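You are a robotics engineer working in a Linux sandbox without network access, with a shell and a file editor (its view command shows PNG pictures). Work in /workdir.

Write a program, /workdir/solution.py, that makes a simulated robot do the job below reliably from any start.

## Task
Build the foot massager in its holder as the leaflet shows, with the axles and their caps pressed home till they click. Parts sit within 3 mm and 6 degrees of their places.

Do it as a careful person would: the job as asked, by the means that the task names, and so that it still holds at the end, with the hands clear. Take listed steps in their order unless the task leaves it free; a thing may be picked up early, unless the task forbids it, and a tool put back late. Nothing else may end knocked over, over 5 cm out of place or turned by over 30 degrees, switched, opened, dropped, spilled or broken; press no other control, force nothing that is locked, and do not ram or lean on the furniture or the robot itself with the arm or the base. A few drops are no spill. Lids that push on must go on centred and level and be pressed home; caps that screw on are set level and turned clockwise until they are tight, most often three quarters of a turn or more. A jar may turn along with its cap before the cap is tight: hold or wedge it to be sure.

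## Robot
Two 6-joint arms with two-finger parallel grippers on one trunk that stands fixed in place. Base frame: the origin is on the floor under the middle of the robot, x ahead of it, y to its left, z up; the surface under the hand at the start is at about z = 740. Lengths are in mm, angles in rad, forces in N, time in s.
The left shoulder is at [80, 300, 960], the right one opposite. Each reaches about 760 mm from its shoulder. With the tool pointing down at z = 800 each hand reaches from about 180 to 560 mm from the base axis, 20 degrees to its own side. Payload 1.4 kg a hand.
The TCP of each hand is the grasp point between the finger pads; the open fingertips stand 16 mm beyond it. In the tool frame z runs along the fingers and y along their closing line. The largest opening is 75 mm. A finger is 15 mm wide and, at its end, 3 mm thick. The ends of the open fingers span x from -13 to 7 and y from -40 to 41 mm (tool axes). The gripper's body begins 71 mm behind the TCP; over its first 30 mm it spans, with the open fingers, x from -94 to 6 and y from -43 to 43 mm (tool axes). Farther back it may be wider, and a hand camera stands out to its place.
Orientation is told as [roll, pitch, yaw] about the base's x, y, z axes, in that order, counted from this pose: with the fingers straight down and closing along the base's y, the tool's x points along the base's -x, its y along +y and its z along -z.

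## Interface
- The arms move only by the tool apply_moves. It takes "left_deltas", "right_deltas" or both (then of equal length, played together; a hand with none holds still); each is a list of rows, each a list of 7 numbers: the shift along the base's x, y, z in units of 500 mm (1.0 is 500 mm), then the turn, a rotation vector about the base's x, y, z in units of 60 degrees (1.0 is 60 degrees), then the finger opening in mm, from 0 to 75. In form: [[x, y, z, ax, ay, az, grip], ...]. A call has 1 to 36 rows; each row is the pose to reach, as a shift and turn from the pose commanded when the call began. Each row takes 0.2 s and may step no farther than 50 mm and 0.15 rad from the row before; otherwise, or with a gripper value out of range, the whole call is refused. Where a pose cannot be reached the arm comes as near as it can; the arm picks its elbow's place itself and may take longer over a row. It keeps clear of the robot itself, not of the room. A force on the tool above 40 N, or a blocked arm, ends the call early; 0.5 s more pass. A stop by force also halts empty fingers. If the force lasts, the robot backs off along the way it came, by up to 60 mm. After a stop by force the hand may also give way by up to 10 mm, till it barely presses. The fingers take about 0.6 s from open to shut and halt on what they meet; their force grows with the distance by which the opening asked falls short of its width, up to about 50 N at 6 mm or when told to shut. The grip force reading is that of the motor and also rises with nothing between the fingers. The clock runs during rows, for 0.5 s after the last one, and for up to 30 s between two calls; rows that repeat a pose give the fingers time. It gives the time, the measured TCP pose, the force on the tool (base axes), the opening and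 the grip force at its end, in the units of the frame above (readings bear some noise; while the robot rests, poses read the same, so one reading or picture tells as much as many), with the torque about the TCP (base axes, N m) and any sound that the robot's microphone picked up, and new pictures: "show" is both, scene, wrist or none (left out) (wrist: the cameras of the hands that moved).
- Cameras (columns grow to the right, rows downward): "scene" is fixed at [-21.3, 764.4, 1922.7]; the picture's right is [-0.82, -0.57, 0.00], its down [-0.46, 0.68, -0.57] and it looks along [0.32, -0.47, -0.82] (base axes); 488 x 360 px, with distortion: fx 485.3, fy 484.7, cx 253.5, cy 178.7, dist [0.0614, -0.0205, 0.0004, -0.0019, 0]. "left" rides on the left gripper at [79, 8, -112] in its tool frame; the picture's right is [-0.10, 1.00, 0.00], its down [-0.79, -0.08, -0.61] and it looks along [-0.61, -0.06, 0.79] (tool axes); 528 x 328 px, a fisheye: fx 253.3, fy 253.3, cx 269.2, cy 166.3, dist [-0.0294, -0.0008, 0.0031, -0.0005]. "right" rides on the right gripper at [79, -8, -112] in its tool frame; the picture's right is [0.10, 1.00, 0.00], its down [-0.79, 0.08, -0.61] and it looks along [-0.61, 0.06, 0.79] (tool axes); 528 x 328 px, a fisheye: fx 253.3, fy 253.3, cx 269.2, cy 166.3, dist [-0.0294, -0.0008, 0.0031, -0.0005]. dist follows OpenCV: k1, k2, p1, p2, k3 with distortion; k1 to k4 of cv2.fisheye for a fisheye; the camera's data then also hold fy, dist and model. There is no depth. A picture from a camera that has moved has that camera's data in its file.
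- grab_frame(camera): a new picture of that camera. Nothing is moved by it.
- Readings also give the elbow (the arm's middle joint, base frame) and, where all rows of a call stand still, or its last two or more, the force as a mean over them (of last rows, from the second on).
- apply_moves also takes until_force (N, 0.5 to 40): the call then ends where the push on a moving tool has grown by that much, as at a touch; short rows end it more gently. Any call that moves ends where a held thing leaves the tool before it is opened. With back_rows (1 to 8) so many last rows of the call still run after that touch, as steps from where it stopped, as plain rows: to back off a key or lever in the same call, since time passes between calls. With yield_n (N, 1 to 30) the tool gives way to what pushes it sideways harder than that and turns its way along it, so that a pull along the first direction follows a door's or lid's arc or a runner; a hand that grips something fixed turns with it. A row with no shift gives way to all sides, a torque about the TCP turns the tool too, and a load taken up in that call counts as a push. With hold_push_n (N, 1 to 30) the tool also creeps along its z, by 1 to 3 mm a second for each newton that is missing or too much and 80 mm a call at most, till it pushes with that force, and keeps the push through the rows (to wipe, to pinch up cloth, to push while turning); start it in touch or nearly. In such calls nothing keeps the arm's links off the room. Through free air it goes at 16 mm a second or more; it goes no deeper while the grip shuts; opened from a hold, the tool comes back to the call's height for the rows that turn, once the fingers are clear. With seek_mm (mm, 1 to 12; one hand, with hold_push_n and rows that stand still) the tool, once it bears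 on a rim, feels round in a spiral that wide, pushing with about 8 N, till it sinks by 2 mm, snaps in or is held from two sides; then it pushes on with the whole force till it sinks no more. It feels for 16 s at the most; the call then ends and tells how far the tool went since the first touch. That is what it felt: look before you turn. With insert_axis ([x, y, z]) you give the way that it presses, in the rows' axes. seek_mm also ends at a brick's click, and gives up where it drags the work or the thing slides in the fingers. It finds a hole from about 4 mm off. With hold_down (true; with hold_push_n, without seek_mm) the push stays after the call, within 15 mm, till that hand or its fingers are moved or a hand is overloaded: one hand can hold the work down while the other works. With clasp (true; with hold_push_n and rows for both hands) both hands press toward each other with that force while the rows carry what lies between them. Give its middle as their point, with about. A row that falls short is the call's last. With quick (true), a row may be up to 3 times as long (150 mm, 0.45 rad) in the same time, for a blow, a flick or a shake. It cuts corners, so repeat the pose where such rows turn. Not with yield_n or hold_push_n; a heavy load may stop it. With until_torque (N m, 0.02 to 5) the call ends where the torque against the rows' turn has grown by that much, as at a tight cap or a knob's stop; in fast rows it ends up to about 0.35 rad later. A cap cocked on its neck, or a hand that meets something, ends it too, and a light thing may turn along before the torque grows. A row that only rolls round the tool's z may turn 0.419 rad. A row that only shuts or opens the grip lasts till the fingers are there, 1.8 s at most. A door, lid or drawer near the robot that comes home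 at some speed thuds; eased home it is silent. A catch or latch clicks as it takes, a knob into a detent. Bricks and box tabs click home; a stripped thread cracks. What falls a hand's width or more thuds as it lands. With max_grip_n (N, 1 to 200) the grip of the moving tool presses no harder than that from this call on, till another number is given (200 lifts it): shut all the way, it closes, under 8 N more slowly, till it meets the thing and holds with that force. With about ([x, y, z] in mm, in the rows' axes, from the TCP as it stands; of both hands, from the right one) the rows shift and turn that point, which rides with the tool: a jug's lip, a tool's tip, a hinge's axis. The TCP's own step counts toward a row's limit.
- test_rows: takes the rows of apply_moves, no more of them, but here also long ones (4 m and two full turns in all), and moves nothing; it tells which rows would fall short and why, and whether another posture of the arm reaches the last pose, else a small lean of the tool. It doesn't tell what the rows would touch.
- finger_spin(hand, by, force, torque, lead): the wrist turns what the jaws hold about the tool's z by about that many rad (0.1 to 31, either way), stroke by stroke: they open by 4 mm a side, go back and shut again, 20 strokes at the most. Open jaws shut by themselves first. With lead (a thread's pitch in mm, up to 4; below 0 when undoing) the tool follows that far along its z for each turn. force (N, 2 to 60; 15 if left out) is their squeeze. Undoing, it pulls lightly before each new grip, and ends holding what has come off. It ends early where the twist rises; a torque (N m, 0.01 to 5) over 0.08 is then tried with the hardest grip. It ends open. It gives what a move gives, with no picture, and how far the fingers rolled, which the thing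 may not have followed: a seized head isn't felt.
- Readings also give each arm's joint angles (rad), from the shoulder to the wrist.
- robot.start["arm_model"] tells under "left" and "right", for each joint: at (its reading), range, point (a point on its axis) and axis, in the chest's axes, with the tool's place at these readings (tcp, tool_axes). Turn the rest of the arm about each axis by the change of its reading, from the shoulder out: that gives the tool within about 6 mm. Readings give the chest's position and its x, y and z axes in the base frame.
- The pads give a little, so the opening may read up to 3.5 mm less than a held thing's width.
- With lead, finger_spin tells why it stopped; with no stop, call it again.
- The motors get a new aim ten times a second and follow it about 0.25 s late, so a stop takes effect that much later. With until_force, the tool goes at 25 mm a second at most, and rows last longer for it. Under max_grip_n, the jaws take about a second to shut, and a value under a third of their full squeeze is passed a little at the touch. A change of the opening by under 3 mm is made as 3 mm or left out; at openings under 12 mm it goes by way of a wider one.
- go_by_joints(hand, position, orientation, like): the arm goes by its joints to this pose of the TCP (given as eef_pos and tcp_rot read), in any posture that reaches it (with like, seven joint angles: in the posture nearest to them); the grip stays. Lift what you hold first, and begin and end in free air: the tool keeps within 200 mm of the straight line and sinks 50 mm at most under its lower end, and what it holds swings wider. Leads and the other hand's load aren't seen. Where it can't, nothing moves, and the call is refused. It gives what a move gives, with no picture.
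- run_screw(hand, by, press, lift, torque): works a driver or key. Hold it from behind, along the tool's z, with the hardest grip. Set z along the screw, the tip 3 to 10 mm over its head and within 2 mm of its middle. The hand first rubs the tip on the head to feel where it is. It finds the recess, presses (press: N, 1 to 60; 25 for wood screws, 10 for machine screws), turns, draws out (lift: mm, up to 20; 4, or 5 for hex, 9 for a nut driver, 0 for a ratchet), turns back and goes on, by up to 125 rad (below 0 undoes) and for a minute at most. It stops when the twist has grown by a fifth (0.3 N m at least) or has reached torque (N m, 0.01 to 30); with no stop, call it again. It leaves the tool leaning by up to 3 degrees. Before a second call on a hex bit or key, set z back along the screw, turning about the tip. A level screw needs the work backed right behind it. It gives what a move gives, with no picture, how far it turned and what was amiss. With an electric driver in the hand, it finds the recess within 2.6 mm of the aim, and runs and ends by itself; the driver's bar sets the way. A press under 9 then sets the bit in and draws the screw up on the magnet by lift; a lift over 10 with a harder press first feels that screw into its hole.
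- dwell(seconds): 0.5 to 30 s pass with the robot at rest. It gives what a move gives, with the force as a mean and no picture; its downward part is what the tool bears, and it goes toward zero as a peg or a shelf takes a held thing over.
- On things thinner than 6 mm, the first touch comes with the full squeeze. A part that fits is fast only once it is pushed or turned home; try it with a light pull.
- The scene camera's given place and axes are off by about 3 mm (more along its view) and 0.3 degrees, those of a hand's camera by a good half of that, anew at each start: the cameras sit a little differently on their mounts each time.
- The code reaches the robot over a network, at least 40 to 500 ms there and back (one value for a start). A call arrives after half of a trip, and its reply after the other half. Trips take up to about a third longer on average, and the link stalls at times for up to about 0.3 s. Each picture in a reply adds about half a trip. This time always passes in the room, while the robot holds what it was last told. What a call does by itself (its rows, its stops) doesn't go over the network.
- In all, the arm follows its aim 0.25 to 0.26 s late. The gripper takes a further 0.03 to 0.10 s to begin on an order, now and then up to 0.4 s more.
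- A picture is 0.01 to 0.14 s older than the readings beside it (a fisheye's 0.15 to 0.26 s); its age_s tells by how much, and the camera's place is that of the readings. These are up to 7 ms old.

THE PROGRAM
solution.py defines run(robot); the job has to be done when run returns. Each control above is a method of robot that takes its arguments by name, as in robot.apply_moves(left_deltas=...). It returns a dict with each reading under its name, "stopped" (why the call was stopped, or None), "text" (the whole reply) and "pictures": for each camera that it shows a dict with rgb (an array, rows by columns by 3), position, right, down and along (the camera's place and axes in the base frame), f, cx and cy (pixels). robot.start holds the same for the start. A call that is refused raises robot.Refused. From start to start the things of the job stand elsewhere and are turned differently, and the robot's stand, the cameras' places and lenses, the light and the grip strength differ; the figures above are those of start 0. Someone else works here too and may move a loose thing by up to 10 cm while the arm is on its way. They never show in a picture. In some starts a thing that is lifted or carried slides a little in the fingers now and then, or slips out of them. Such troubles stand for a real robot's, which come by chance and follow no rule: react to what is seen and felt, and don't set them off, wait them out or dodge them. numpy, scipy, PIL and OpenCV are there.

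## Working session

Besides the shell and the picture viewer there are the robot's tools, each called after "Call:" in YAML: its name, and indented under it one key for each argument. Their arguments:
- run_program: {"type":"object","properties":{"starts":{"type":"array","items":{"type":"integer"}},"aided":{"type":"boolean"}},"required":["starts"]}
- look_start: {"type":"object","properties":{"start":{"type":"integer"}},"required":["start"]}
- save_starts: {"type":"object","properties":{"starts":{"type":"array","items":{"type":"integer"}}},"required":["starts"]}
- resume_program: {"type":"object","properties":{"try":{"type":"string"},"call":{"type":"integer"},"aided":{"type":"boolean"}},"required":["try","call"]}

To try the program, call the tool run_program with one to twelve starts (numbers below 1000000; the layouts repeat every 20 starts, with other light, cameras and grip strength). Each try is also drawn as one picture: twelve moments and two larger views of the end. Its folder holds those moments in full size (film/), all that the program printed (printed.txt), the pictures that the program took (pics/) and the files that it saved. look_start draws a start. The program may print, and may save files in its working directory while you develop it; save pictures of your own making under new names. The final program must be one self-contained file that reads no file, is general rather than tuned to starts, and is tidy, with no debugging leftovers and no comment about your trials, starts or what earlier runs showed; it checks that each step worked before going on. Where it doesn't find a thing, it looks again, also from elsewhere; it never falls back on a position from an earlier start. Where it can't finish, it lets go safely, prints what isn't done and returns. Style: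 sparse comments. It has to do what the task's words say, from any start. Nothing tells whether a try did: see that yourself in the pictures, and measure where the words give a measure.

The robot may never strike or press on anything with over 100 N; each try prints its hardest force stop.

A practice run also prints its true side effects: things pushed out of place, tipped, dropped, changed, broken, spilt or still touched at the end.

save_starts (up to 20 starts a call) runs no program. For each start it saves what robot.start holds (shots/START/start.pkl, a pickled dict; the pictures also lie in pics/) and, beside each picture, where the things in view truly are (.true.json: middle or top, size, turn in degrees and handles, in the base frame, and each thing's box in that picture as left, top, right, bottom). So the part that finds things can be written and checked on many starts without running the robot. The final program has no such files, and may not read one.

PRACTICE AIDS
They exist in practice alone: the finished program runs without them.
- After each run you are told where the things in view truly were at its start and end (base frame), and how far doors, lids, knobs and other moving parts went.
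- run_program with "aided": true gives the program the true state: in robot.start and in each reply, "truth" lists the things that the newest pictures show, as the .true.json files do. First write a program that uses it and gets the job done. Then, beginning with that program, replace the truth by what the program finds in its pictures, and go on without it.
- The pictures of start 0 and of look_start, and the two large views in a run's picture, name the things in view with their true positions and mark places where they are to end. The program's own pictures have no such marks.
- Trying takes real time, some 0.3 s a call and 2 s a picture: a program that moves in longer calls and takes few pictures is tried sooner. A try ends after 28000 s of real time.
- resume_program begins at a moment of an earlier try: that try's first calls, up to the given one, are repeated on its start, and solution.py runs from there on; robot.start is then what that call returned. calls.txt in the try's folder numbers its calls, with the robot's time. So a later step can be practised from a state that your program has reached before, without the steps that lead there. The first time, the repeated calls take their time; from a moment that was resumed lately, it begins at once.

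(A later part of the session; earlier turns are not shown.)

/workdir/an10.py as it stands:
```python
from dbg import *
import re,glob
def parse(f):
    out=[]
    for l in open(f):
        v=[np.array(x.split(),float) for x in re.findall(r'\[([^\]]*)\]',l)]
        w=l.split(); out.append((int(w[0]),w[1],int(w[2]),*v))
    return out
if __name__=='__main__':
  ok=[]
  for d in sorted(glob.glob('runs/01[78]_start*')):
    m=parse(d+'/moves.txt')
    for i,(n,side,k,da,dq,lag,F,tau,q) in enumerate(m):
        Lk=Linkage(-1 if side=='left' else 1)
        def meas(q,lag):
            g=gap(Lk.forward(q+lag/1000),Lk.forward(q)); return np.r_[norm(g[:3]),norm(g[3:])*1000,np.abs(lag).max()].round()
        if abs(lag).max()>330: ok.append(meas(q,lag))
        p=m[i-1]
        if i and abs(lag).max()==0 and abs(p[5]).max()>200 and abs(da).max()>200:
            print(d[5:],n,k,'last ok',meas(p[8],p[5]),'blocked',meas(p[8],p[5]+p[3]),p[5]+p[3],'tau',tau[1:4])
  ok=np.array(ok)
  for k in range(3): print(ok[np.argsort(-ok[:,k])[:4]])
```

```bash
cd /workdir; cat src/90_job.py
```

```text
ROUGH = np.array([2.5, 2.5, 2.5, 0.04, 0.04, 0.04])
FINE = np.array([0.8, 0.8, 3.0, 0.02, 0.02, 0.04])
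SEATED = np.array([0.7, 0.7, 1.5, 0.01, 0.01, 0.005])
SLIDE = np.array([1.5, 0.2, 1.5, 0.01, 0.04, 0.01])
PLAY = np.array([0.4, 0.4, 0.05, 0.003, 0.003, 0.004])


class Job(Rig):
    def __init__(self, robot):
        super().__init__(robot)
        self.plan = Planner(self)
        self.steps = [[Seat(kind, k - len(kinds) // 2, height) for k, kind in enumerate(kinds)]
                      for kinds, height in STEPS]

    @property
    def clicked(self):
        return "snap" in self.sounds or "click" in self.sounds

    def survey(self):
        for arm in self.arms:
            self.drive(arm, np.linspace(arm.angles, self.perch(arm, np.degrees(arm.angles[0])), 10))
        self.overview(0)
        for arm in self.arms:
            for waist, roll in ((30, 0), (25, 70), (-15, -70), (-30, 0)):
                self.drive(arm, np.linspace(arm.angles, self.perch(arm, waist, roll), 10), 40)
                self.look(arm)
        self.overview(1)
        self.scour(lambda: all(len(self.map.of(family)) >= count for family, count in STOCK.items()))
        if not self.map.of("holder"):
            raise Trouble("the holder is not to be seen")
        self.work.parent = self.map.of("holder")[0]
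        self.map.add(self.work, PLAY)

    def overview(self, which):
        for arm in self.arms:
            self.park(arm, self.asides(arm)[which])
        self.look(self.scene)

    def scour(self, found):
        """Looks over the table, from above and then patch by patch, until found() holds."""
        for which in (0, 1):
            if not found():
                self.overview(which)
        for y, x in grid((-110, 110, -330, 330, -550, 550), (280, 540)):
            if found():
                return
            target, arm = np.array([x, y, TABLE]), self.arms[int(y < 0)]

            def worth(eyes):
                return 3 * unit(eyes - target)[:, 2] - np.abs(norm(eyes - target) - 330) / 100

            self.park(self.other(arm))
            if self.observe(arm, target[None], worth):
                self.look(arm)

    def loose(self, kind=None):
        """The free parts of a kind, or else all that lie on the table."""
        return [part for part in self.map.things if part.parent not in (self.work, *self.arms)
                and (part.kind is kind if kind else part.kind.family in ("roller", "board", "cap"))]

    def make_way(self, arm, postures):
        other = self.other(arm)
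        if not self.apart(other, other.angles, [arm.balls(q, 75) for q in postures]):
            self.park(other)

    def go(self, arm, frame, *later):
        postures = arm.posture(np.array([frame, *later]))
        self.make_way(arm, postures)
        self.travel(arm, postures[0])

    def sight(self, arm, part, kind):
        self.map.loosen(part, [1, 1, 0, 0, 0, 0.02])
        self.look(arm)
        if part not in self.map.things or part.clash > 0.2 or part.kind is not kind:
            raise Trouble(f"the {kind.name} is not where it was")

    def take(self, arm, part, goal):
        kind, local, giver = part.kind, inverse(part.frame) @ goal, self.other(arm)
        arm.grip = OPENING[kind.family]
        if part is giver.load:
            self.drive(arm, self.route(arm, arm.posture(approach(kind, goal))))
        else:
            self.go(arm, approach(kind, goal), goal)
        self.sight(arm, part, kind)
        if np.isinf(self.plan.strain(arm, (part.frame @ local)[None], arm.grip, 0, skip=[part])[0]):
            raise Trouble(f"something is in the way of the {kind.name}")
        self.glide(arm, part.frame @ local)
        self.sight(arm, part, kind)
        self.settle(arm, part.frame @ local, np.zeros(3), ROUGH)
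        self.grip(arm, 0)
        if not arm.holds(kind):
            self.grip(arm, OPENING[kind.family])
            self.glide(arm, approach(kind, arm.frame))
            raise Trouble(f"the {kind.name} is not between the fingers")
        self.map.hand_over(part, arm)
        arm.load = part
        self.map.loosen(part, np.r_[0.7, 2, 0.7, np.array([0.03, 0.02, 0.03]) * (kind is not CAP)])
        if part is giver.load:
            giver.load = None
            self.let_go(giver, kind)
        self.measure(arm)

    def fetch(self, parts, seat, now=True):
        arm, part, goal = self.plan.fetch(parts, seat, now)
        self.take(arm, part, goal)
        self.lift(arm, 52)
        return arm

    def supply(self, seat):
        """Gets a part for the seat into a hand."""
        self.look(self.scene)
        self.scour(lambda: self.loose(seat.kind))
        if len(self.loose(seat.kind)) == 1:
            obstacle = self.plan.obstacle(self.loose(seat.kind)[0], self.loose())
            if obstacle:
                self.set_aside(obstacle)
        return self.fetch(self.loose(seat.kind), seat)

    def seat_for(self, part):
        return [seat for step in self.steps for seat in step if seat.kind is part.kind][-1]

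    def set_aside(self, part):
        self.put_down(self.fetch([part], self.seat_for(part), now=False))

    def put_down(self, arm):
        self.leave(arm, self.plan.deliver(arm, self.seat_for(arm.load), now=False)[1])

    def hand_on(self, arm, seat):
        give, take = self.plan.meeting(arm, seat)
        local = inverse(give @ arm.load.local) @ take
        self.go(arm, give)
        self.ease(arm)
        self.check(arm, [arm])
        self.take(self.other(arm), arm.load, arm.load.frame @ local)

    def lift(self, arm, height):
        lifted = shifted(arm.frame, height * UP)
        for _ in range(3):
            if lifted[2, 3] - arm.frame[2, 3] > 6:
                self.glide(arm, lifted, 10)

    def check(self, arm, eyes):
        """Finds the load anew in the fingers, where it may have slid."""
        part = arm.load
        for scale in (1, 3):
            if not arm.holds(part.kind):
                break
            self.map.loosen(part, scale * SLIDE * np.repeat([1, part.kind is not CAP or scale > 1], 3))
            self.measure(*eyes)
            if part.support > 0.6:
                break
        if not arm.holds(part.kind):
            raise Trouble(f"the {part.kind.name} has slipped out")

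    def release(self, arm, parent, local, spread):
        part, arm.load = arm.load, None
        self.map.put(part, parent, local, spread)
        self.let_go(arm, part.kind)

    def let_go(self, arm, kind):
        self.grip(arm, 2 * kind.block[1] + 16)
        self.glide(arm, approach(kind, arm.frame))

    def leave(self, arm, goal):
        part = arm.load
        spot = goal @ part.local
        self.go(arm, shifted(goal, 45 * UP), goal)
        self.check(arm, [arm])
        self.glide(arm, shifted(spot, 6 * UP) @ inverse(part.local))
        self.settle(arm, shifted(spot, -1 * UP) @ inverse(part.local), np.zeros(3), ROUGH)
        self.release(arm, None, standing(*part.place[:2], heading(part.frame)), [3, 3, 0.15, 0.002, 0.002, 0.05])
        self.look(arm)

    def mouth(self, seat):
        """Where the underside of the part first meets what it fits on or in."""
        frame = self.work.frame @ seat.local @ pose(seat.entry * UP)
        if seat.kind is not AXLE:
            axles = [other.part for other in self.steps[0] if other.slot == seat.slot or seat.kind.family == "board"]
            tops = np.array([carry(axle.frame, AXLE_LENGTH * UP) for axle in axles])
            frame[:3, 3] = tops.mean(0)
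            if len(tops) > 1:
                frame[:3, :3] = turn(2, np.arctan2(*(tops[2] - tops[0])[1::-1]))
        return frame

    def aligned(self, arm, seat, rise):
        """The tool pose that holds the load on the axis of its seat, this far above the mouth."""
        mouth = self.mouth(seat)
        yaw = heading(inverse(mouth) @ arm.load.frame)
        if seat.kind.family == "board":
            yaw = np.pi * round(yaw / np.pi)
        return mouth @ standing(0, 0, yaw, rise) @ inverse(arm.load.local)

    def depth(self, arm, seat):
        return -carry(inverse(self.mouth(seat)), arm.load.place)[2]

    def watch(self, arm, target, postures):
        """Brings the other camera to where it sees the target from the side."""
        other = self.other(arm)
        sight = unit((target - (arm.truly(postures[0]) @ arm.camera)[:3, 3]) * [1, 1, 0])

        def worth(eyes):
            way = unit(target - eyes)
            return -np.abs(norm(target - eyes) - 190) / 100 - 2 * np.abs(way @ sight) - 2 * np.abs(way[:, 2] + 0.4)

        if self.observe(other, target + grid((0,), (0,), (-30, 40)), worth, [arm.balls(q, 50) for q in postures]):
            return [arm, other]
        self.make_way(arm, postures)
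        return [arm]

    def swing(self, arm, seat, rise):
        """The posture from which the shoulder alone, which keeps to its arc, lowers the load into the mouth."""
        q = arm.posture(self.aligned(arm, seat, 0))
        rate = (lever(arm.load.place - arm.frame[:3, 3]) @ arm.jacobian(q))[:, 1]
        return q + np.eye(6)[1] * rise / rate[2], rate

    def dip(self, arm, seat, rate, depth):
        aim = arm.q.copy()
        aim[1] += arm.drag(arm.q)[1] + (self.depth(arm, seat) - depth) / rate[2]
        self.send(arm, arm.spaced(np.array([arm.aim, aim]), 4))

    def line_up(self, arm, seat, eyes, scatter):
        """Holds the load just over the mouth; tells how the shoulder moves it from there."""
        self.map.loosen(self.work, PLAY)
        self.check(arm, eyes)
        self.drive(arm, np.linspace(arm.angles, self.swing(arm, seat, 11)[0], 8)[1:], 8)
        self.ease(arm)
        aside = np.r_[self.draw.normal(size=2), 0] * scatter
        for _ in range(4):
            self.measure(*eyes)
            q, rate = self.swing(arm, seat, 7)
            if self.settle(arm, shifted(arm.truly(q), aside), arm.load.local[:3, 3], FINE, rate) < 3:
                break
        return rate

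    def thread(self, arm, seat, eyes, rate):
        """Rollers and boards slide home by themselves once they are well on the axles."""
        self.dip(arm, seat, rate, 15)
        if self.depth(arm, seat) > 7:
            seat.part, seat.done = arm.load, True
            with contextlib.suppress(Trouble):
                self.glide(arm, self.aligned(arm, seat, -min(THREAD, seat.entry)), 5)

    def plant(self, arm, seat, eyes, rate):
        """An axle that has gone in but has not clicked stays in: pulling it would lift the base board."""
        self.dip(arm, seat, rate, 7)
        seat.done = self.press(arm, seat)
        if seat.done or self.depth(arm, seat) > 6:
            seat.part = arm.load

    def cap(self, arm, seat, eyes, rate):
        """A cap is let go on the axle's tip, where it rights itself, before it is pressed."""
        self.dip(arm, seat, rate, 5.5)
        self.measure(*eyes)
        if self.depth(arm, seat) > 3.5:
            self.grip(arm, 32)
            self.grip(arm, 0)
            if arm.holds(CAP) and self.press(arm, seat):
                seat.part, seat.done = arm.load, True

    def press(self, arm, seat):
        """Pushes the load straight down, harder and harder, till it clicks."""
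        start, most = arm.q.copy(), min(arm.might(arm.q[None])[0], PUSH[seat.kind])
        with contextlib.suppress(Trouble):
            for force in np.linspace(8, most, int((most - 8) / 3.5) + 2):
                self.send(arm, arm.spaced(np.array([arm.aim, arm.pushing(start, force)]), 10), rest=2)
                if self.clicked or arm.force[2] > 33 or force > 16 and self.depth(arm, seat) < 7:
                    break
        with contextlib.suppress(Trouble):
            self.send(arm, arm.spaced(np.array([arm.aim, (arm.q + start) / 2]), 15))
        return self.clicked

    def fit(self, arm, seat, goal):
        postures = arm.posture(shifted(goal, (seat.entry + np.array([HOVER, -min(THREAD, seat.entry)]))[:, None] * UP))
        postures = np.vstack([postures, arm.pushing(postures[1], PUSH.get(seat.kind, 0) * np.array([[0.5], [1]]))])
        self.make_way(arm, postures[:1])
        self.travel(arm, postures[0])
        eyes = self.watch(arm, self.mouth(seat)[:3, 3], postures)
        enter = {AXLE: self.plant, CAP: self.cap}.get(seat.kind, self.thread)
        for attempt in range(6):
            self.sounds = ""
            enter(arm, seat, eyes, self.line_up(arm, seat, eyes, min(attempt, 3) * 0.4))
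            if seat.part:
                return self.release(arm, self.work, seat.local, SEATED)
            self.glide(arm, self.aligned(arm, seat, 12), 8)
        raise Trouble(f"{seat} does not go on")

    def press_again(self, seat):
        goal, arm = self.plan.take_over(seat.part)
        self.make_way(arm, arm.pushing(arm.posture(goal), PUSH[seat.kind] * np.array([[0.5], [1]])))
        self.sounds = ""
        self.map.loosen(seat.part, [0, 0, 3, 0, 0, 0])
        self.take(arm, seat.part, goal)
        seat.done = self.press(arm, seat)
        self.release(arm, self.work, seat.local, SEATED)

    def recover(self):
        for arm in self.arms:
            if arm.load and not arm.holds(arm.load.kind):
                self.map.remove(arm.load)
                arm.load = None
            with contextlib.suppress(Trouble):
                if not arm.load and arm.grip == 0:
                    self.grip(arm, min(arm.width + 16, 75))
                if arm.frame[2, 3] < TABLE + 290:
                    self.lift(arm, 40)

    def advance(self, seat):
        """Takes the next step toward filling the seat."""
        if seat.part:
            return self.press_again(seat)
        arm = next((arm for arm in self.arms if arm.load), None) or self.supply(seat)
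        if arm.load.kind is not seat.kind:
            return self.put_down(arm)
        action, goal = self.plan.deliver(arm, seat)
        if action == "fit":
            self.fit(arm, seat, goal)
        elif action == "pass":
            self.hand_on(arm, seat)
        else:
            self.leave(arm, goal)

    def attempt(self, step, *arguments):
        try:
            step(*arguments)
            return True
        except Trouble as trouble:
            print(f"Trying again: {trouble}.")
            self.recover()
            return False

    def mount(self, seat):
        failures = 0
        for _ in range(14):
            self.plan.whim = 0.7 * max(failures - 1, 0)
            failures += not self.attempt(self.advance, seat)
            if seat.done:
                return
        raise Trouble(f"{seat} could not be fitted")

    def clear_up(self):
        """Moves the parts that the massager would cut off."""
        for _ in range(6):
            arm = next((arm for arm in self.arms if arm.load), None)
            part = arm or next(filter(self.plan.stranded, self.loose()), None)
            if not part:
                return
            self.attempt(self.put_down if arm else self.set_aside, part)

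    def inspect(self, step):
        """Looks at the parts of a step from the front."""
        middle = carry(self.work.frame, (BASE_TOP + max(step[0].height, 0) + step[0].kind.height / 2) * UP)
        front = self.work.frame[:3, 1] * -np.sign(self.work.frame[0, 1])
        targets = middle + grid((0,), (-65, 65), (-20, 30))

        def worth(eyes):
            way = unit(eyes - middle)
            return -np.abs(norm(eyes - middle) - 220) / 100 + 3 * way @ front - 2 * np.abs(way[:, 2] - 0.3)

        arm = self.arms[int(middle[1] < 0)]
        self.park(self.other(arm))
        if self.observe(arm, targets, worth):
            self.measure(arm)

    def build(self):
        if not self.work.parent:
            self.survey()
            self.clear_up()
        for step in self.steps:
            if not all(seat.done for seat in step):
                for seat in step[::-1]:
                    self.mount(seat)
                self.inspect(step)
        for arm in self.arms:
            self.park(arm)
```

```bash
cd /workdir; cat lg.py mv.py snaps.py; ls runs | tail -12; ls runs/025_start26 | head -30; wc -l runs/025_start*/log.txt
```

```text
import sys,re
run,s=sys.argv[1],sys.argv[2]; a=int(sys.argv[3]) if len(sys.argv)>3 else 0; b=int(sys.argv[4]) if len(sys.argv)>4 else 99999
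opts=sys.argv[5] if len(sys.argv)>5 else ''
n=0
for l in open(f'/workdir/runs/{int(run):03d}_start{s}/log.txt'):
    m=re.search(r'#(\d+)|CHECKPOINT (\d+)',l)
    if m: n=int(m.group(1) or m.group(2))
    if not a<=n<=b: continue
    l=re.sub(r"'stops so far(: \d+)?',? ?",'',l)
    if l.rstrip().endswith(' []'): continue
    if l.startswith('  look') and 'l' not in opts: continue
    if l.startswith('  settle') and 's' not in opts: continue
    if l.startswith('    ') and not l.startswith('   #'): continue
    if 'heard: thud' in l and len(l)<28 and 't' not in opts: continue
    if l.startswith(('  width','CHECK')) and 'q' in opts: continue
    print(re.sub(r' +',' ',l.rstrip())[:230])
import sys
from an10 import *
m=parse(f'runs/{int(sys.argv[1]):03d}_start{sys.argv[2]}/moves.txt')
for n,side,k,da,dq,lag,F,tau,q in m:
    if int(sys.argv[3])<=n<=int(sys.argv[4]):
        Lk=Linkage(-1 if side=='left' else 1); f=Lk.forward(q)
        print(n,side[0],k,'dq',dq.round().astype(int),'lag',lag.astype(int),'dTCP',(Lk.jacobian(q)@dq/1000)[:3].round(1),'F',F)
import sys,re,glob
from an10 import *
for d in sorted(sum([glob.glob('runs/%03d_start*'%int(r)) for r in sys.argv[1:]],[])):
    try: m={r[0]:r for r in parse(d+'/moves.txt')}
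    except Exception as e: continue
    out=[];snap=None
    for l in open(d+'/log.txt'):
        g=re.match(r"\s+#(\d+) .*snap",l)
        if g: snap=int(g.group(1))
        g=re.match(r"\s+pressed #(\d+) (\w+)",l)
        if g:
            n=int(g.group(1)); k=snap if g.group(2)=='True' else n-1
            if k in m: out.append('%s%s:%.0f'%('' if g.group(2)=='True' else 'x',m[k][1][0],m[k][6][2])+('(%.0f)'%m[k-1][6][2] if k-1 in m else ''))
    print(d,' '.join(out[:16]))
018_start6
018_start7
019_start2
020_start2
021_start2
022_start2
023_start2
024_start2
025_start20
025_start26
025_start27
025_start29
calls.txt
film
film.png
log.txt
moves.txt
o005_scene.jpg
o007_left.jpg
o009_left.jpg
o011_left.jpg
o013_left.jpg
o015_right.jpg
o017_right.jpg
o019_right.jpg
o021_right.jpg
o024_scene.jpg
o025_scene.jpg
o027_right.jpg
o029_right.jpg
o033_right.jpg
o039_left.jpg
o039_right.jpg
o043_left.jpg
o043_right.jpg
o048_left.jpg
o048_right.jpg
o060_scene.jpg
o062_right.jpg
o064_right.jpg
o068_right.jpg
o074_left.jpg
  1668 runs/025_start20/log.txt
   532 runs/025_start26/log.txt
   704 runs/025_start27/log.txt
  1202 runs/025_start29/log.txt
  4106 total
```

```bash
cd /workdir; python3 lg.py 025 26 230 480 ls | cut -c1-190 | head -150
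```

```text
 #234 ['heard: snap']
 pressed #235 True [42] [ 0. 1.1 -13.6] 0.6 F [0.2 0.7 0. ]
 look #241 right moved [ 0.4 -0.9 0.3] 0.32deg sup 08949999990989084 0.2s
 seated [ 0. -0. 0.] [-0.2 -0.1 57. ] 0.95 0.0
 seated [-0.1 0.1 0.4] [-0. -0.3 57. ] 0.94 0.0
 seated [-0. 0.1 0.3] [-0.1 -0.1 57. ] 0.95 0.0
CHECKPOINT 241 clock 341.8 wall 387 cpu 27
 look #242 scene moved [ 0.3 -0.1 0.3] 0.03deg sup 29929649099808898999994 0.3s
PLAN #242 the ribbed roller at 0 mm over hole 3 right [ 449. -618. 740.] [ 0.77 -0.03 -0.64]
 look #244 right moved [-0.8 0.1 -0.2] 0.22deg sup 94590000709070992 0.2s
 look #246 right moved [ 1. -0.5 0.9] 0.15deg sup 60590000208000700 0.2s
 settle #250 4 4 calls [-1.8 -0.3 2.3 -0.1 -0.5 -0.1] -> [ 1.2 0.5 1.2 -0.6 -0.4 -0.2]
 look #252 right moved [ 0.7 -0.6 0.7] 0.15deg sup 70490000208000800 load [17.4 -0.6 21. ] [-43.6 0.3 -36.7] 0.85 0.2s
 width 35.5 in hand [17.4 -0.58 21.03] [-0.77 0.01 -0.64] 0.85
 look #258 right moved [ 0.1 -0.7 -0.5] 0.30deg sup 09699798010294 load [19.7 -0.8 22.5] [-43.2 -0.1 -37.2] 0.21 0.4s
 look #258 left moved [-0.1 1.3 -0.2] 0.25deg sup 096997090801294 0.4s
 look #260 right moved [ 0.1 -0.1 0.1] 0.03deg sup 09699898010294 load [20.4 -1. 24.4] [-48.8 1.2 -29.4] 0.20 0.4s
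 look #260 left moved [-0.2 0. 0.3] 0.03deg sup 096998090801294 0.4s
 look #264 right moved [-0.1 -1.3 -0.5] 0.12deg sup 09699098010193 load [20.2 -1. 24.5] [-48.5 1.1 -30. ] 0.17 0.3s
 look #264 left moved [-0.3 -0.4 0.2] 0.09deg sup 096990090801193 0.4s
 settle #267 3 3 calls [ 5.8 0. 3.1 0.6 -1.2 0. ] -> [ 0.5 -0.3 -0.3 -0.2 0.3 0.5]
 look #269 right moved [-0.3 -0.9 -0.2] 0.11deg sup 0986809801293 load [20.1 -1.1 24.6] [-48.2 1.2 -30.5] 0.21 0.3s
 look #269 left moved [-0.4 -0.4 0. ] 0.08deg sup 098680090801293 0.3s
 settle #271 2 2 calls [ 0.7 0.6 -0.1 0.3 0.7 -0. ] -> [ 0.3 -0.1 -0.2 0.2 0.7 -0.2]
 dipped #272 [-0.5 -5.9 3. ] F [-4.3 -2.3 6.1]
 look #275 right moved [ 0.6 -0.9 -0.4] 0.20deg sup 0989908801293 load [20. -1.2 24.6] [-48.2 1.7 -30.3] 0.25 0.3s
 look #275 left moved [-0.3 -0.3 0.3] 0.10deg sup 098990080801293 0.4s
 look #277 right moved [ 0. -0.6 -0.1] 0.05deg sup 0989938801273 load [18.7 -1.3 26.8] [-45. 1.6 -35. ] 0.21 0.3s
 look #277 left moved [-0.1 0. 0. ] 0.03deg sup 098993080801273 0.4s
 look #281 right moved [-0. -0.4 0.1] 0.17deg sup 0999969801283 load [18.8 -1.3 26.5] [-45.1 1.6 -34.8] 0.21 0.3s
 look #281 left moved [-0.3 -0.5 0.3] 0.10deg sup 099996090801283 0.3s
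 settle #295 13 14 calls [-1.1 3. -2.4 -0.3 0.6 -0. ] -> [-2.1 1.3 -2.5 0.3 0.9 0.2]
 look #297 right moved [ 0.1 -0.9 -0.1] 0.20deg sup 0989957801183 load [18.8 -1.3 26.5] [-45.1 1.6 -34.8] 0.14 0.3s
 look #297 left moved [-0.2 -0.3 0.3] 0.07deg sup 0989950708010183 0.3s
 settle #311 13 14 calls [-2.1 2.3 -2.4 0.4 0.8 -0. ] -> [-2.5 -0.8 -2.4 -0.1 1. 0.1]
 look #313 right moved [-0. -1.3 -0. ] 0.15deg sup 0989908801293 load [18.7 -1.3 26.7] [-45. 1.7 -34.9] 0.21 0.4s
 look #313 left moved [-0.3 -0.4 0.2] 0.08deg sup 0989900808010293 0.4s
 settle #327 13 14 calls [-2.6 0.7 -2.3 0.2 0.9 -0. ] -> [-2.7 0.1 -2.7 -0.1 1. 0.5]
 look #329 right moved [ 0.1 -0.9 -0.4] 0.15deg sup 0989917801183 load [18.7 -1.3 26.8] [-44.9 1.8 -35.1] 0.19 0.4s
 look #329 left moved [-0.3 -0.4 0.1] 0.08deg sup 0989910708010183 0.4s
 settle #343 13 14 calls [-2.8 1.2 -2.3 0.2 1.1 -0. ] -> [-2.8 0.4 -2.7 0. 1.1 0.3]
 dipped #344 [ -3.2 -12.8 1.2] F [-2.6 -1.7 5.4]
 look #347 right moved [-0.2 -1.1 -0.2] 0.20deg sup 0959908802293 load [18.5 -1.3 27.2] [-45.2 1.7 -34.6] 0.21 0.3s
 look #347 left moved [-0.4 -0.5 0.1] 0.09deg sup 0959900808020293 0.3s
 look #349 right moved [-0.3 -0.2 -0.1] 0.11deg sup 0979938802293 load [25.5 -1.3 28.9] [-49.9 2. -27.6] 0.27 0.3s
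 look #349 left moved [-0.2 -0. 0.2] 0.03deg sup 0979930808020293 0.3s
 look #353 right moved [ 0.4 -0.8 0.2] 0.14deg sup 099997881293 load [25.6 -1.4 28.3] [-50.1 2.3 -27.1] 0.27 0.3s
 look #353 left moved [-0.5 -0.4 0.3] 0.07deg sup 0999970808010293 0.4s
 settle #355 2 2 calls [ 3.6 1.6 -0.7 -0. -0.7 -0. ] -> [-0.2 -0.3 0.7 -0.2 -0.2 -0.1]
 dipped #356 [ 3.1 -4.3 -3.8] F [-3.9 -1.8 5.2]
 look #359 right moved [ 0.6 -0.6 -0.3] 0.18deg sup 099923881693 load [32.2 -1.4 27.4] [-51.8 1.4 -23.8] 0.60 0.4s
 look #359 left moved [-0.4 -0.4 0.2] 0.08deg sup 0999230808010693 0.4s
 look #363 right moved [-0.2 -0.6 0.4] 0.14deg sup 09999888583 load [32.3 -1.4 27.2] [-51.9 1.4 -23.4] 0.53 0.3s
 look #363 left moved [-0.4 -0.4 0.2] 0.09deg sup 0999980808010583 0.3s
 settle #368 5 5 calls [ 3.2 -0.1 -1.5 -0.1 -0.8 -0. ] -> [ 0.2 -0.2 0.7 -0. -0.2 0.6]
 look #370 right moved [ 0.1 -0.6 0.1] 0.09deg sup 09997988593 load [32.4 -1.4 27.1] [-52. 1.4 -23.4] 0.56 0.3s
 look #370 left moved [-0.3 -0.3 0.1] 0.09deg sup 0999790808010593 0.4s
 settle #370 0 0 calls [ 0.5 0.1 0.6 0. -0.2 0. ] -> [ 0.5 0.1 0.6 0. -0.2 0. ]
 dipped #371 [-4. -6.5 2.1] F [-2.8 -2.8 5.3]
 look #374 right moved [-0. -0.3 -0.2] 0.08deg sup 09999098393 load [33.9 -1.5 25.4] [-51.8 0.9 -23.8] 0.38 0.3s
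 look #374 left moved [-0.4 -0.4 0.1] 0.09deg sup 0999900908010393 0.3s
 look #376 right moved [-0.1 -0.3 -0. ] 0.08deg sup 09999088383 load [34.6 -1.9 24. ] [-49.7 -0.5 -27.9] 0.36 0.3s
 look #376 left moved [-0.1 -0. 0.1] 0.03deg sup 0999900808010383 0.4s
 look #380 right moved [ 0.2 -1.1 -0.2] 0.15deg sup 09999088383 load [34. -2.6 24.6] [-49. 0.4 -29.1] 0.36 0.3s
 look #380 left moved [-0.4 -0.4 0.2] 0.08deg sup 0999900808010383 0.4s
 settle #384 4 4 calls [-0.8 2.6 0.5 1.7 0. -0. ] -> [ 0.1 -0.5 -0.4 -0.1 -0.4 -0.6]
 look #386 right moved [ 0.3 -0.7 0.1] 0.11deg sup 099990981493 load [33.6 -2.6 25.2] [-48.5 0.4 -29.9] 0.42 0.4s
 look #386 left moved [-0.4 -0.3 0.1] 0.06deg sup 0999900908010493 0.4s
 settle #388 2 2 calls [-0.6 0.6 -0.5 0.6 0.1 0. ] -> [-0.2 -0.4 0.3 0.4 -0.2 -0.3]
 dipped #389 [-0.7 0.7 -8.9] F [-1.6 -1.4 3.4]
CHECKPOINT 392 clock 551.6 wall 671 cpu 38
 look #393 scene moved [0.1 0. 0.3] 0.01deg sup 79928883799898859999094 0.3s
PLAN #393 the knobbed roller at 0 mm over hole 2 right [ 348. -594. 740.] [ 0.76 -0.08 -0.64]
 look #395 right moved [-0.6 -2.6 0. ] 0.27deg sup 09699990889090900492 0.2s
 look #397 right moved [ 1.2 -1.4 1.6] 0.50deg sup 085999800589090600591 0.3s
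 settle #397 0 0 calls [-0.5 -0.9 1. 0.5 0.1 -0.4] -> [-0.5 -0.9 1. 0.5 0.1 -0.4]
 look #399 right moved [ 0.7 -0.8 0.3] 0.15deg sup 084899900589090600671 load [18.8 -0.6 19. ] [-44.1 -0. -36.1] 0.81 0.2s
 width 35.3 in hand [18.77 -0.63 18.98] [-0.77 -0. -0.63] 0.81
 look #405 right moved [-0.9 1. 0.1] 0.10deg sup 9999889978995 load [18.9 -0.5 19.2] [-44.5 -0.1 -35.6] 0.76 0.5s
 look #405 left moved [-0.1 -1.1 0.1] 0.07deg sup 99909889978590009795 0.5s
 look #409 right moved [0.4 0.1 0.5] 0.08deg sup 9999879787995 load [19. -0.5 19.1] [-44.6 0.1 -35.5] 0.84 0.4s
 look #409 left moved [ 0.2 0.3 -0.2] 0.04deg sup 99909879787590009795 0.5s
 settle #411 2 2 calls [ 1.6 0.3 -1.1 0.7 0. -0. ] -> [-0.3 0.5 -0. -0.1 0.7 -0.7]
 dipped #412 [ -0.4 -0.6 -15.4] F [-0.8 0.6 1.2]
CHECKPOINT 415 clock 590.6 wall 728 cpu 41
 look #416 scene moved [-0. 0. 0.1] 0.00deg sup 79920000790888808990093 0.4s
PLAN #416 the ribbed roller at 0 mm over hole 1 right [618. -22. 740.] [ 0.75 0.13 -0.64]
 look #419 right moved [-0.7 0.3 4.5] 0.31deg sup 063330 0.2s
SAY Trying again: the ribbed roller is not where it was.
CHECKPOINT 420 clock 605.0 wall 740 cpu 43
 look #421 scene moved [0. 0. 0.2] 0.01deg sup 78929790790898808999094 0.4s
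PLAN #421 the ribbed roller at 0 mm over hole 1 right [617. -21. 740.] [ 0.75 0.13 -0.64]
 look #423 right moved [ 0.7 -0.3 3.3] 0.32deg sup 003430 0.1s
SAY Trying again: the ribbed roller is not where it was.
CHECKPOINT 426 clock 613.2 wall 747 cpu 44
 look #427 scene moved [0. 0. 0.2] 0.01deg sup 79929890790898809999094 0.3s
 MAP #427 +axl[ 528. -575.] -axl[ 534. -576.]
PLAN #427 the ribbed roller at 0 mm over hole 1 right [ 385. -277. 740.] [ 0.64 -0.07 -0.77]
 look #429 right moved [ 2. -0.4 -0.1] 0.29deg sup 99885059830899969999969 0.3s
 look #431 right moved [-0.5 -0.3 -0.7] 0.19deg sup 08584008620608817780069 0.2s
 settle #432 1 1 calls [ 4.2 1. 3.2 0.1 -0.9 0.6] -> [ 1. 0.6 -0.6 0. 0.1 0.4]
 look #434 right moved [ 1.1 -0.2 0.7] 0.16deg sup 09270008620789727891939 load [14.7 -1. 24.3] [-37.2 -0. -43.2] 0.90 0.2s
 width 35.5 in hand [14.73 -1.04 24.33] [-0.65 -0. -0.76] 0.9
 look #440 right moved [-0.3 1.1 -0.3] 0.20deg sup 9999969808098634 load [15. -1.1 26.2] [-35.9 0.3 -44.2] 0.81 0.5s
 look #440 left moved [0.4 0.1 0.3] 0.22deg sup 99999698900809989863949 0.5s
 look #444 right moved [ 0.5 -0.9 0.6] 0.25deg sup 9999989808097604 load [15. -1.1 26.2] [-35.8 0.2 -44.3] 0.78 0.5s
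 look #444 left moved [ 0.2 0.3 -0.2] 0.06deg sup 99999898900809999760949 0.5s
 settle #445 1 1 calls [ 0.7 -1.7 -1. -0.1 0.1 0. ] -> [ 0.2 0.3 -0.4 0.4 0.4 -0.6]
 dipped #446 [ 0. -0.1 -15.3] F [-1. 0.5 0.4]
 look #453 right moved [0.6 0.5 0.1] 0.18deg sup 9979899706790969587920 0.3s
 seated [ 0.4 -0.1 1. ] [ 0.2 0. 57. ] 0.58 0.0
 seated [-0.3 -0.2 0.7] [-0.2 -0. 57. ] 0.64 0.0
 seated [-0.3 -0. 0.5] [-0.1 -0.1 57. ] 0.73 0.0
CHECKPOINT 453 clock 661.8 wall 801 cpu 49
 look #454 scene moved [ 0.1 -0. 0.2] 0.01deg sup 69987996908088990090949 0.3s
PLAN #454 the knobbed roller at 42 mm over hole 3 right [ 481. -422. 740.] [ 0.69 0.34 -0.64]
 look #456 right moved [0.4 0.1 0.1] 0.29deg sup 9959996060870670704759 0.3s
 look #458 right moved [ 0.3 -0.5 0.1] 0.10deg sup 0840090030369340006909 0.2s
 settle #459 1 1 calls [ 2. -3.1 2.4 -0.6 -0.8 0.3] -> [ 0.1 -2.2 0.8 -0.6 0.3 -0.3]
 look #461 right moved [0.6 0.7 0.6] 0.20deg sup 0810990040269340606839 load [18.4 -1.5 19.9] [-44. 0.7 -36.3] 0.44 0.2s
 width 37.0 in hand [18.37 -1.53 19.88] [-0.77 0.01 -0.64] 0.44
 look #467 right moved [ 0.2 -0.8 -0.3] 0.17deg sup 499998075849 load [18.6 -1.6 19.7] [-44.1 0.8 -36.1] 0.72 0.4s
 look #467 left moved [-0.9 -0.3 0.2] 0.21deg sup 49999000080750849 0.4s
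 look #471 right moved [-0.2 -0. -0. ] 0.15deg sup 3999980650849 load [18.7 -1.6 19.6] [-44.1 0.8 -36.1] 0.62 0.4s
 look #471 left moved [-0.4 -0.4 0.1] 0.12deg sup 39999000080650849 0.4s
 settle #472 1 1 calls [ 1.7 2. -0.8 0.4 -0.5 -0. ] -> [ 0.3 -0.7 -0.6 -0.3 -0.3 -0.3]
 dipped #473 [ 0.8 -0.2 -15.3] F [-1.4 -0.1 1. ]
CHECKPOINT 476 clock 702.9 wall 851 cpu 53
 look #477 scene moved [ 0.1 -0. 0.1] 0.01deg sup 79995506808988009090949 0.3s
PLAN #477 the ribbed roller at 42 mm over hole 2 right [617. -21. 740.] [ 0.76 0.13 -0.64]
 look #480 right moved [ 0.5 -0.4 3.4] 0.32deg sup 000320 0.1s
SAY Trying again: the ribbed roller is not where it was.
```

```bash
cd /workdir; cat mont.py; python3 mont.py v/a.png 2 0.75 runs/025_start26/o252_right.jpg runs/025_start26/o258_right.jpg runs/025_start26/o258_left.jpg runs/025_start26/o269_left.jpg runs/025_start26/o419_right.jpg runs/025_start26/o423_right.jpg; ls runs/025_start26/pics | wc -l;  ls runs/025_start26/pics | head
```

```text
import sys,cv2,numpy as np,os
def mont(files,out,cols=2,scale=1.5):
    ims=[]
    for f in files:
        im=cv2.imread(f) if isinstance(f,str) else f
        if scale!=1: im=cv2.resize(im,None,fx=scale,fy=scale,interpolation=cv2.INTER_CUBIC if scale>1 else cv2.INTER_AREA)
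        if isinstance(f,str): cv2.putText(im,os.path.basename(f)[:-4],(5,15),0,.5,(0,255,0),1)
        ims.append(im)
    h=max(i.shape[0] for i in ims); w=max(i.shape[1] for i in ims)
    rows=(len(ims)+cols-1)//cols
    M=np.zeros((rows*h,cols*w,3),np.uint8)
    for k,i in enumerate(ims): M[k//cols*h:k//cols*h+i.shape[0],k%cols*w:k%cols*w+i.shape[1]]=i
    cv2.imwrite(out,M)
if __name__=='__main__':
    mont(sys.argv[4:],sys.argv[1],int(sys.argv[2]),float(sys.argv[3]))
542
000_left.json
000_left.png
000_right.json
000_right.png
000_scene.json
000_scene.png
006_scene.json
006_scene.png
008_left.json
008_left.png
```

View /workdir/v/a.png

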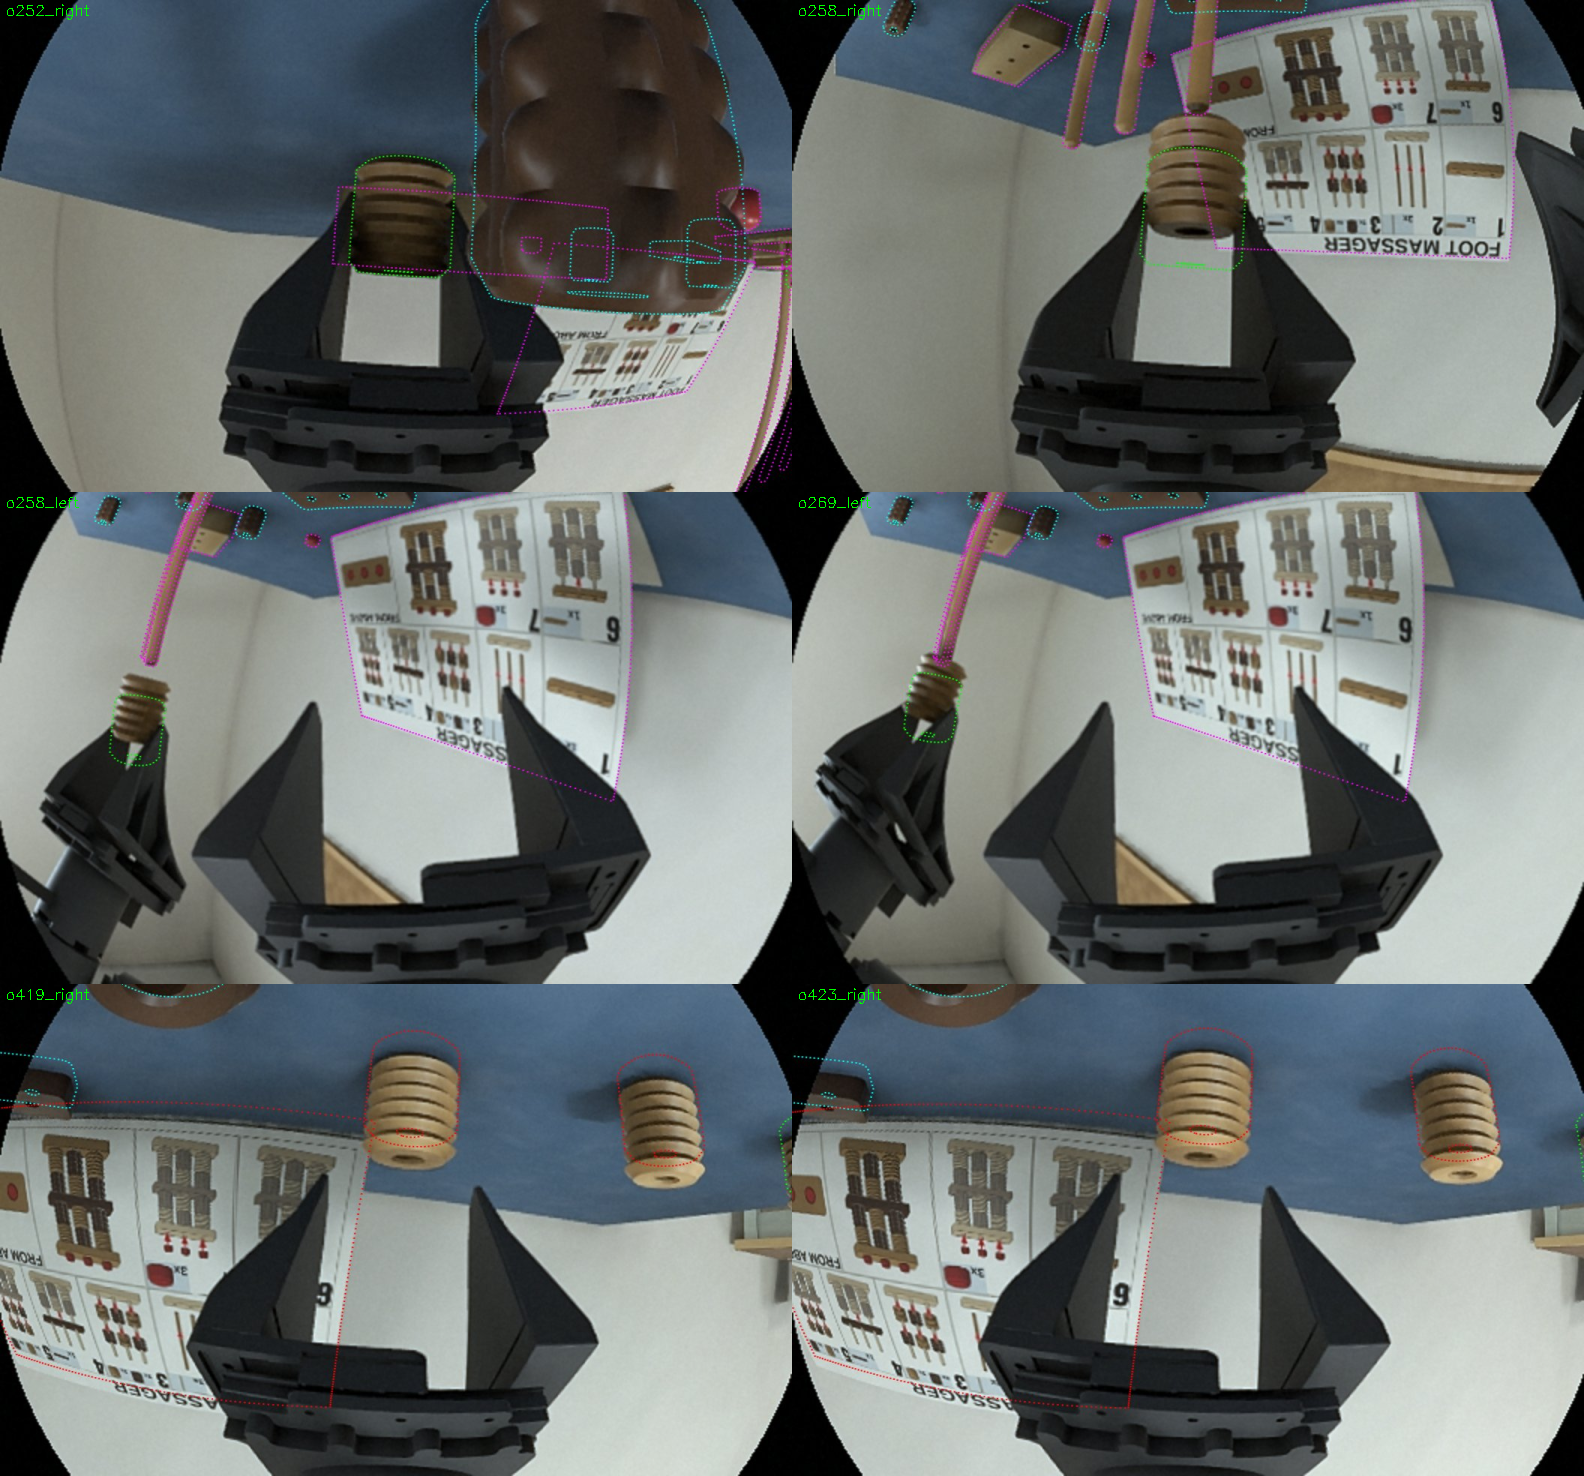

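```bash
cd /workdir; grep -E "^(243|24[5-9]|394|396|41[7-9]|42[0-5]|428|47[89]|48[0-2]) " runs/025_start26/moves.txt | cut -c1-260; grep -n "not where" -B2 runs/025_start26/log.txt | grep -E "look|PLAN" | cut -c1-120 | head -60; sed -n 415,424p runs/025_start26/calls.txt | cut -c1-250
```

```text
243 right 13 daim [-746.   850.3 -695.5  114.6 -310.3 -733.4] dq [-744.5  826.5 -674.8   99.2 -288.7 -722.8] lag [  0.  25. -19.  13. -22. -15.] F [-3.2  4.6  0.8] tau [-0.72 -0.43 -1.7  -1.02  0.3  -0.18] q [-0.8   0.67  1.78  0.08  1.06 -0.55]
245 right 6 daim [  17.9  140.8   10.3 -199.2   -3.2   -8.4] dq [  14.9  145.2    3.1 -151.9   -2.8   -6.8] lag [  3.  22. -12. -34. -23. -17.] F [-2.6  2.4  1.5] tau [-0.07 -0.12 -1.05 -0.68  0.09 -0.18] q [-0.79  0.82  1.79 -0.08  1.06 -0.56]
247 right 5 daim [ -9.6 -28.9  11.1  44.9  14.6  11.4] dq [-3.1 -1.1  2.7  9.8 -9.5 -4.6] lag [-2. -5. -3.  2.  1. -1.] F [ 0.3 -0.8 -1. ] tau [ 0.19 -0.29  0.04  0.08 -0.12  0.06] q [-0.79  0.82  1.79 -0.07  1.05 -0.56]
248 right 5 daim [-3.5 -1.3  2.7 -1.9 -0.8  0.6] dq [-6.5 -0.1 -0.  -0.3 -0.1  1.6] lag [ 1. -7.  0.  0.  0. -2.] F [-0.2 -0.5 -1. ] tau [ 0.24 -0.45 -0.21 -0.08 -0.12  0.02] q [-0.8   0.82  1.79 -0.07  1.05 -0.56]
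249 right 5 daim [ 1.3 -0.  -0.  -0.3 -0.1  1.6] dq [ 1.6 -0.4 -0.2  0.2 -0.1 -1.4] lag [ 0. -6.  0. -0.  0.  1.] F [ 0.8 -0.6 -0.3] tau [-0.04  0.04  0.27  0.15  0.    0.03] q [-0.79  0.81  1.79 -0.07  1.05 -0.56]
394 right 18 daim [-1433.4    51.6   912.  -1147.3 -1567.3 -1683.4] dq [-1431.7    56.4   877.9 -1092.2 -1538.9 -1655.8] lag [ -1.  19.   9. -26. -28. -25.] F [-0.2 -1.3  1.5] tau [ 0.54  0.57  0.64  0.2  -0.19 -0.07] q [-0.95  0.43  2.2  -0.05  1.01 -0.63]
396 right 4 daim [  23.5  176.4   33.4 -221.9    2.    29.4] dq [  15.3  175.5   34.8 -224.2   -6.9   -2.9] lag [  6.  21.   9. -23. -18.   9.] F [ 0.4 -1.   2.8] tau [0.17 1.19 0.99 0.4  0.01 0.04] q [-0.93  0.6   2.23 -0.28  1.   -0.63]
417 left 21 daim [-1290.4  -615.2   258.7   606.7   -33.3 -1723.6] dq [-1284.   -601.9   246.    577.9   -14.8 -1708.4] lag [ -5. -14.  13.  22. -17. -19.] F [4.7 0.7 2.5] tau [-0.28  0.33  1.56  1.25  0.13 -0.13] q [-0.44 -0.04  1.59  1.35  1.57 -0.01]
418 right 21 daim [ 606.1  627.4 -169.9 -994.  1075.  1305.5] dq [ 611.   623.7 -156.4 -951.6 1072.6 1308. ] lag [ -5.  23. -32. -22.   1.  -2.] F [-6.4 -3.5  2. ] tau [ 0.17 -0.1  -1.51 -1.32 -0.21  0.16] q [0.52 1.05 1.12 0.22 1.84 0.21]
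420 right 7 daim [   6.8 -118.1  -37.3  160.    -0.7    2.9] dq [  1.2 -52.  -51.8 116.1  -2.3  -0. ] lag [  1. -42. -16.  23.   2.   1.] F [-0.3 -0.2 -2.4] tau [ 0.03 -1.39 -0.91 -0.3   0.03  0.  ] q [0.52 1.   1.07 0.34 1.84 0.21]
422 right 3 daim [  11.8  121.8   71.8 -158.6   38.7   42.2] dq [  5.3  61.   34.9 -96.   16.3  24.5] lag [  7.  19.  21. -40.  25.  18.] F [ 0.8 -0.6  1.4] tau [ 0.48  0.77  0.49  0.13 -0.1   0.1 ] q [0.52 1.06 1.11 0.24 1.86 0.24]
424 right 8 daim [ -10.  -112.7  -92.4  178.2  -26.   -21.4] dq [ -1.6 -51.  -51.5 119.5  -0.8  -0.4] lag [ -1. -42. -19.  20.  -2.  -3.] F [-0.5 -0.4 -2.9] tau [ 0.04 -1.67 -1.11 -0.37  0.08 -0.  ] q [0.52 1.01 1.05 0.36 1.86 0.24]
425 right 2 daim [  0.1  -1.9  20.1 -55.2   0.2 -22.4] dq [ 0.3 -1.5  0.3 -2.8 -0.6 -8.9] lag [ -1. -42.   1. -32.  -1. -16.] F [ 1.9  0.7 -1.3] tau [ 0.16 -0.58 -0.01  0.19  0.05 -0.05] q [0.52 1.01 1.05 0.36 1.86 0.23]
428 right 14 daim [-381.1 -852.3 1484.3 -408.4 -109.3  -87.5] dq [-379.9 -881.4 1475.7 -455.5  -84.2  -56.1] lag [ -7. -13.  10.  21. -26. -17.] F [ 2.8  1.1 -3.1] tau [-0.19 -0.41  0.46  0.42  0.1  -0.14] q [ 0.14  0.13  2.53 -0.1   1.77  0.19]
478 left 24 daim [ -835.3 -1135.    706.1  1523.1   643.8   268.6] dq [ -825.5 -1116.7   694.4  1505.4   620.4   254.5] lag [ -9. -18.  15.  22.  22.  14.] F [3.5 0.9 2.2] tau [-0.27  0.31  1.27  0.97  0.2   0.04] q [-0.44 -0.04  1.59  1.35  1.57  0.01]
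479 right 13 daim [ 109.7  665.5 -227.2 -867.9 -523.9 -753.1] dq [ 102.7  662.7 -232.6 -813.6 -507.  -737.6] lag [  7.  19. -15. -35. -19. -17.] F [-5.6 -3.3  1.9] tau [ 0.4   0.   -1.27 -1.15 -0.31  0.04] q [0.52 1.06 1.1  0.24 1.87 0.23]
481 right 7 daim [  -8.8 -111.7  -57.1  174.3   22.7   19.5] dq [ -1.5 -54.3 -42.5 113.2   4.1   1.7] lag [ -1. -37. -28.  27.  -1.   1.] F [-1.2  0.  -2.5] tau [-0.35 -1.54 -1.13 -0.46  0.14 -0.  ] q [0.52 1.01 1.06 0.35 1.87 0.24]
482 right 2 daim [ -9.7  -0.9   0.1 -27.   -0.5   0.7] dq [-3.8 -0.3 -7.   3.1  0.1  0.2] lag [ -7. -38. -21.  -3.  -2.   2.] F [-1.5 -0.9 -2.7] tau [ 0.12 -1.78 -1.43 -0.66 -0.01  0.  ] q [0.52 1.01 1.05 0.35 1.87 0.24]
230-PLAN #416 the ribbed roller at 0 mm over hole 1 right [618. -22. 740.] [ 0.75  0.13 -0.64]
231-  look #419 right moved [-0.7  0.3  4.5] 0.31deg sup 063330  0.2s
235-PLAN #421 the ribbed roller at 0 mm over hole 1 right [617. -21. 740.] [ 0.75  0.13 -0.64]
236-  look #423 right moved [ 0.7 -0.3  3.3] 0.32deg sup 003430  0.1s
275-PLAN #477 the ribbed roller at 42 mm over hole 2 right [617. -21. 740.] [ 0.76  0.13 -0.64]
276-  look #480 right moved [ 0.5 -0.4  3.4] 0.32deg sup 000320  0.1s
280-PLAN #483 the ribbed roller at 42 mm over hole 2 right [618. -20. 740.] [ 0.75  0.14 -0.64]
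281-  look #485 right moved [0.3 0.6 2.9] 0.27deg sup 003430  0.1s
329-  look #554 right moved [-0.7  0.4 -0.7] 0.22deg sup 0780 load [-37.1  -0.9  55.9] [-37.1   0.4 -43.2] 0.70 0.1s
330-  look #556 left moved [-1.2 -0.6 -0.4] 0.27deg sup 0909998500080060393049  0.3s
452-PLAN #772 the ribbed roller at 140 mm over hole 1 right [524. 192. 740.] [ 0.71  0.41 -0.57]
453-  look #775 right moved [ 2.2 -0.7  3.6] 0.38deg sup 40  0.1s
457-PLAN #778 the ribbed roller at 140 mm over hole 1 right [523. 193. 740.] [ 0.71  0.41 -0.57]
458-  look #780 right moved [0.8 0.5 3.2] 0.23deg sup 40  0.1s
462-PLAN #783 the ribbed roller at 140 mm over hole 1 right [523. 193. 740.] [ 0.71  0.41 -0.57]
463-  look #785 right moved [1.  0.  2.6] 0.20deg sup 30  0.1s
467-PLAN #788 the ribbed roller at 140 mm over hole 1 right [522. 193. 740.] [ 0.71  0.41 -0.57]
468-  look #790 right moved [0.7 0.5 2. ] 0.30deg sup 40  0.1s
472-PLAN #792 the ribbed roller at 140 mm over hole 1 right [523. 193. 740.] [ 0.71  0.41 -0.57]
473-  look #794 right moved [0.6 0.5 2.6] 0.22deg sup 40  0.1s
477-PLAN #798 the ribbed roller at 140 mm over hole 1 right [523. 193. 740.] [ 0.71  0.41 -0.57]
478-  look #800 right moved [0.9 0.2 2.5] 0.22deg sup 40  0.1s
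482-PLAN #803 the ribbed roller at 140 mm over hole 1 right [522. 193. 740.] [ 0.71  0.41 -0.57]
483-  look #805 right moved [0.8 0.2 2. ] 0.25deg sup 40  0.1s
487-PLAN #809 the ribbed roller at 140 mm over hole 1 right [522. 193. 740.] [ 0.71  0.41 -0.57]
488-  look #811 right moved [0.6 0.3 2.2] 0.19deg sup 30  0.1s
492-PLAN #815 the ribbed roller at 140 mm over hole 1 right [522. 193. 740.] [ 0.71  0.41 -0.57]
493-  look #817 right moved [0.9 0.3 2. ] 0.27deg sup 40  0.1s
497-PLAN #820 the ribbed roller at 140 mm over hole 1 right [523. 193. 740.] [ 0.71  0.41 -0.57]
498-  look #822 right moved [1.1 0.1 2.3] 0.28deg sup 40  0.1s
502-PLAN #825 the ribbed roller at 140 mm over hole 1 right [522. 194. 740.] [ 0.82  0.27 -0.5 ]
503-  look #827 right moved [0.8 0.3 2.6] 0.24deg sup 40  0.1s
507-PLAN #830 the ribbed roller at 140 mm over hole 1 right [523. 192. 740.] [ 0.75  0.44 -0.5 ]
508-  look #832 right moved [-0.4  0.1 -0.1] 0.12deg sup 30  0.1s
512-PLAN #836 the ribbed roller at 140 mm over hole 1 right [523. 193. 740.] [ 0.77  0.27 -0.57]
513-  look #838 right moved [ 1.2 -0.6  1.9] 0.16deg sup 30  0.1s
517-PLAN #842 the ribbed roller at 140 mm over hole 1 right [523. 193. 740.] [ 0.44  0.63 -0.64]
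518-  look #844 right moved [1.2 0.2 1.9] 0.23deg sup 2  0.1s
415 590.6 s apply_moves
416 590.7 s grab_frame
417 597.1 s apply_moves
418 602.4 s apply_moves
419 602.6 s grab_frame
420 605.0 s apply_moves
421 605.2 s grab_frame
422 607.9 s apply_moves
423 608.1 s grab_frame
424 610.7 s apply_moves
```

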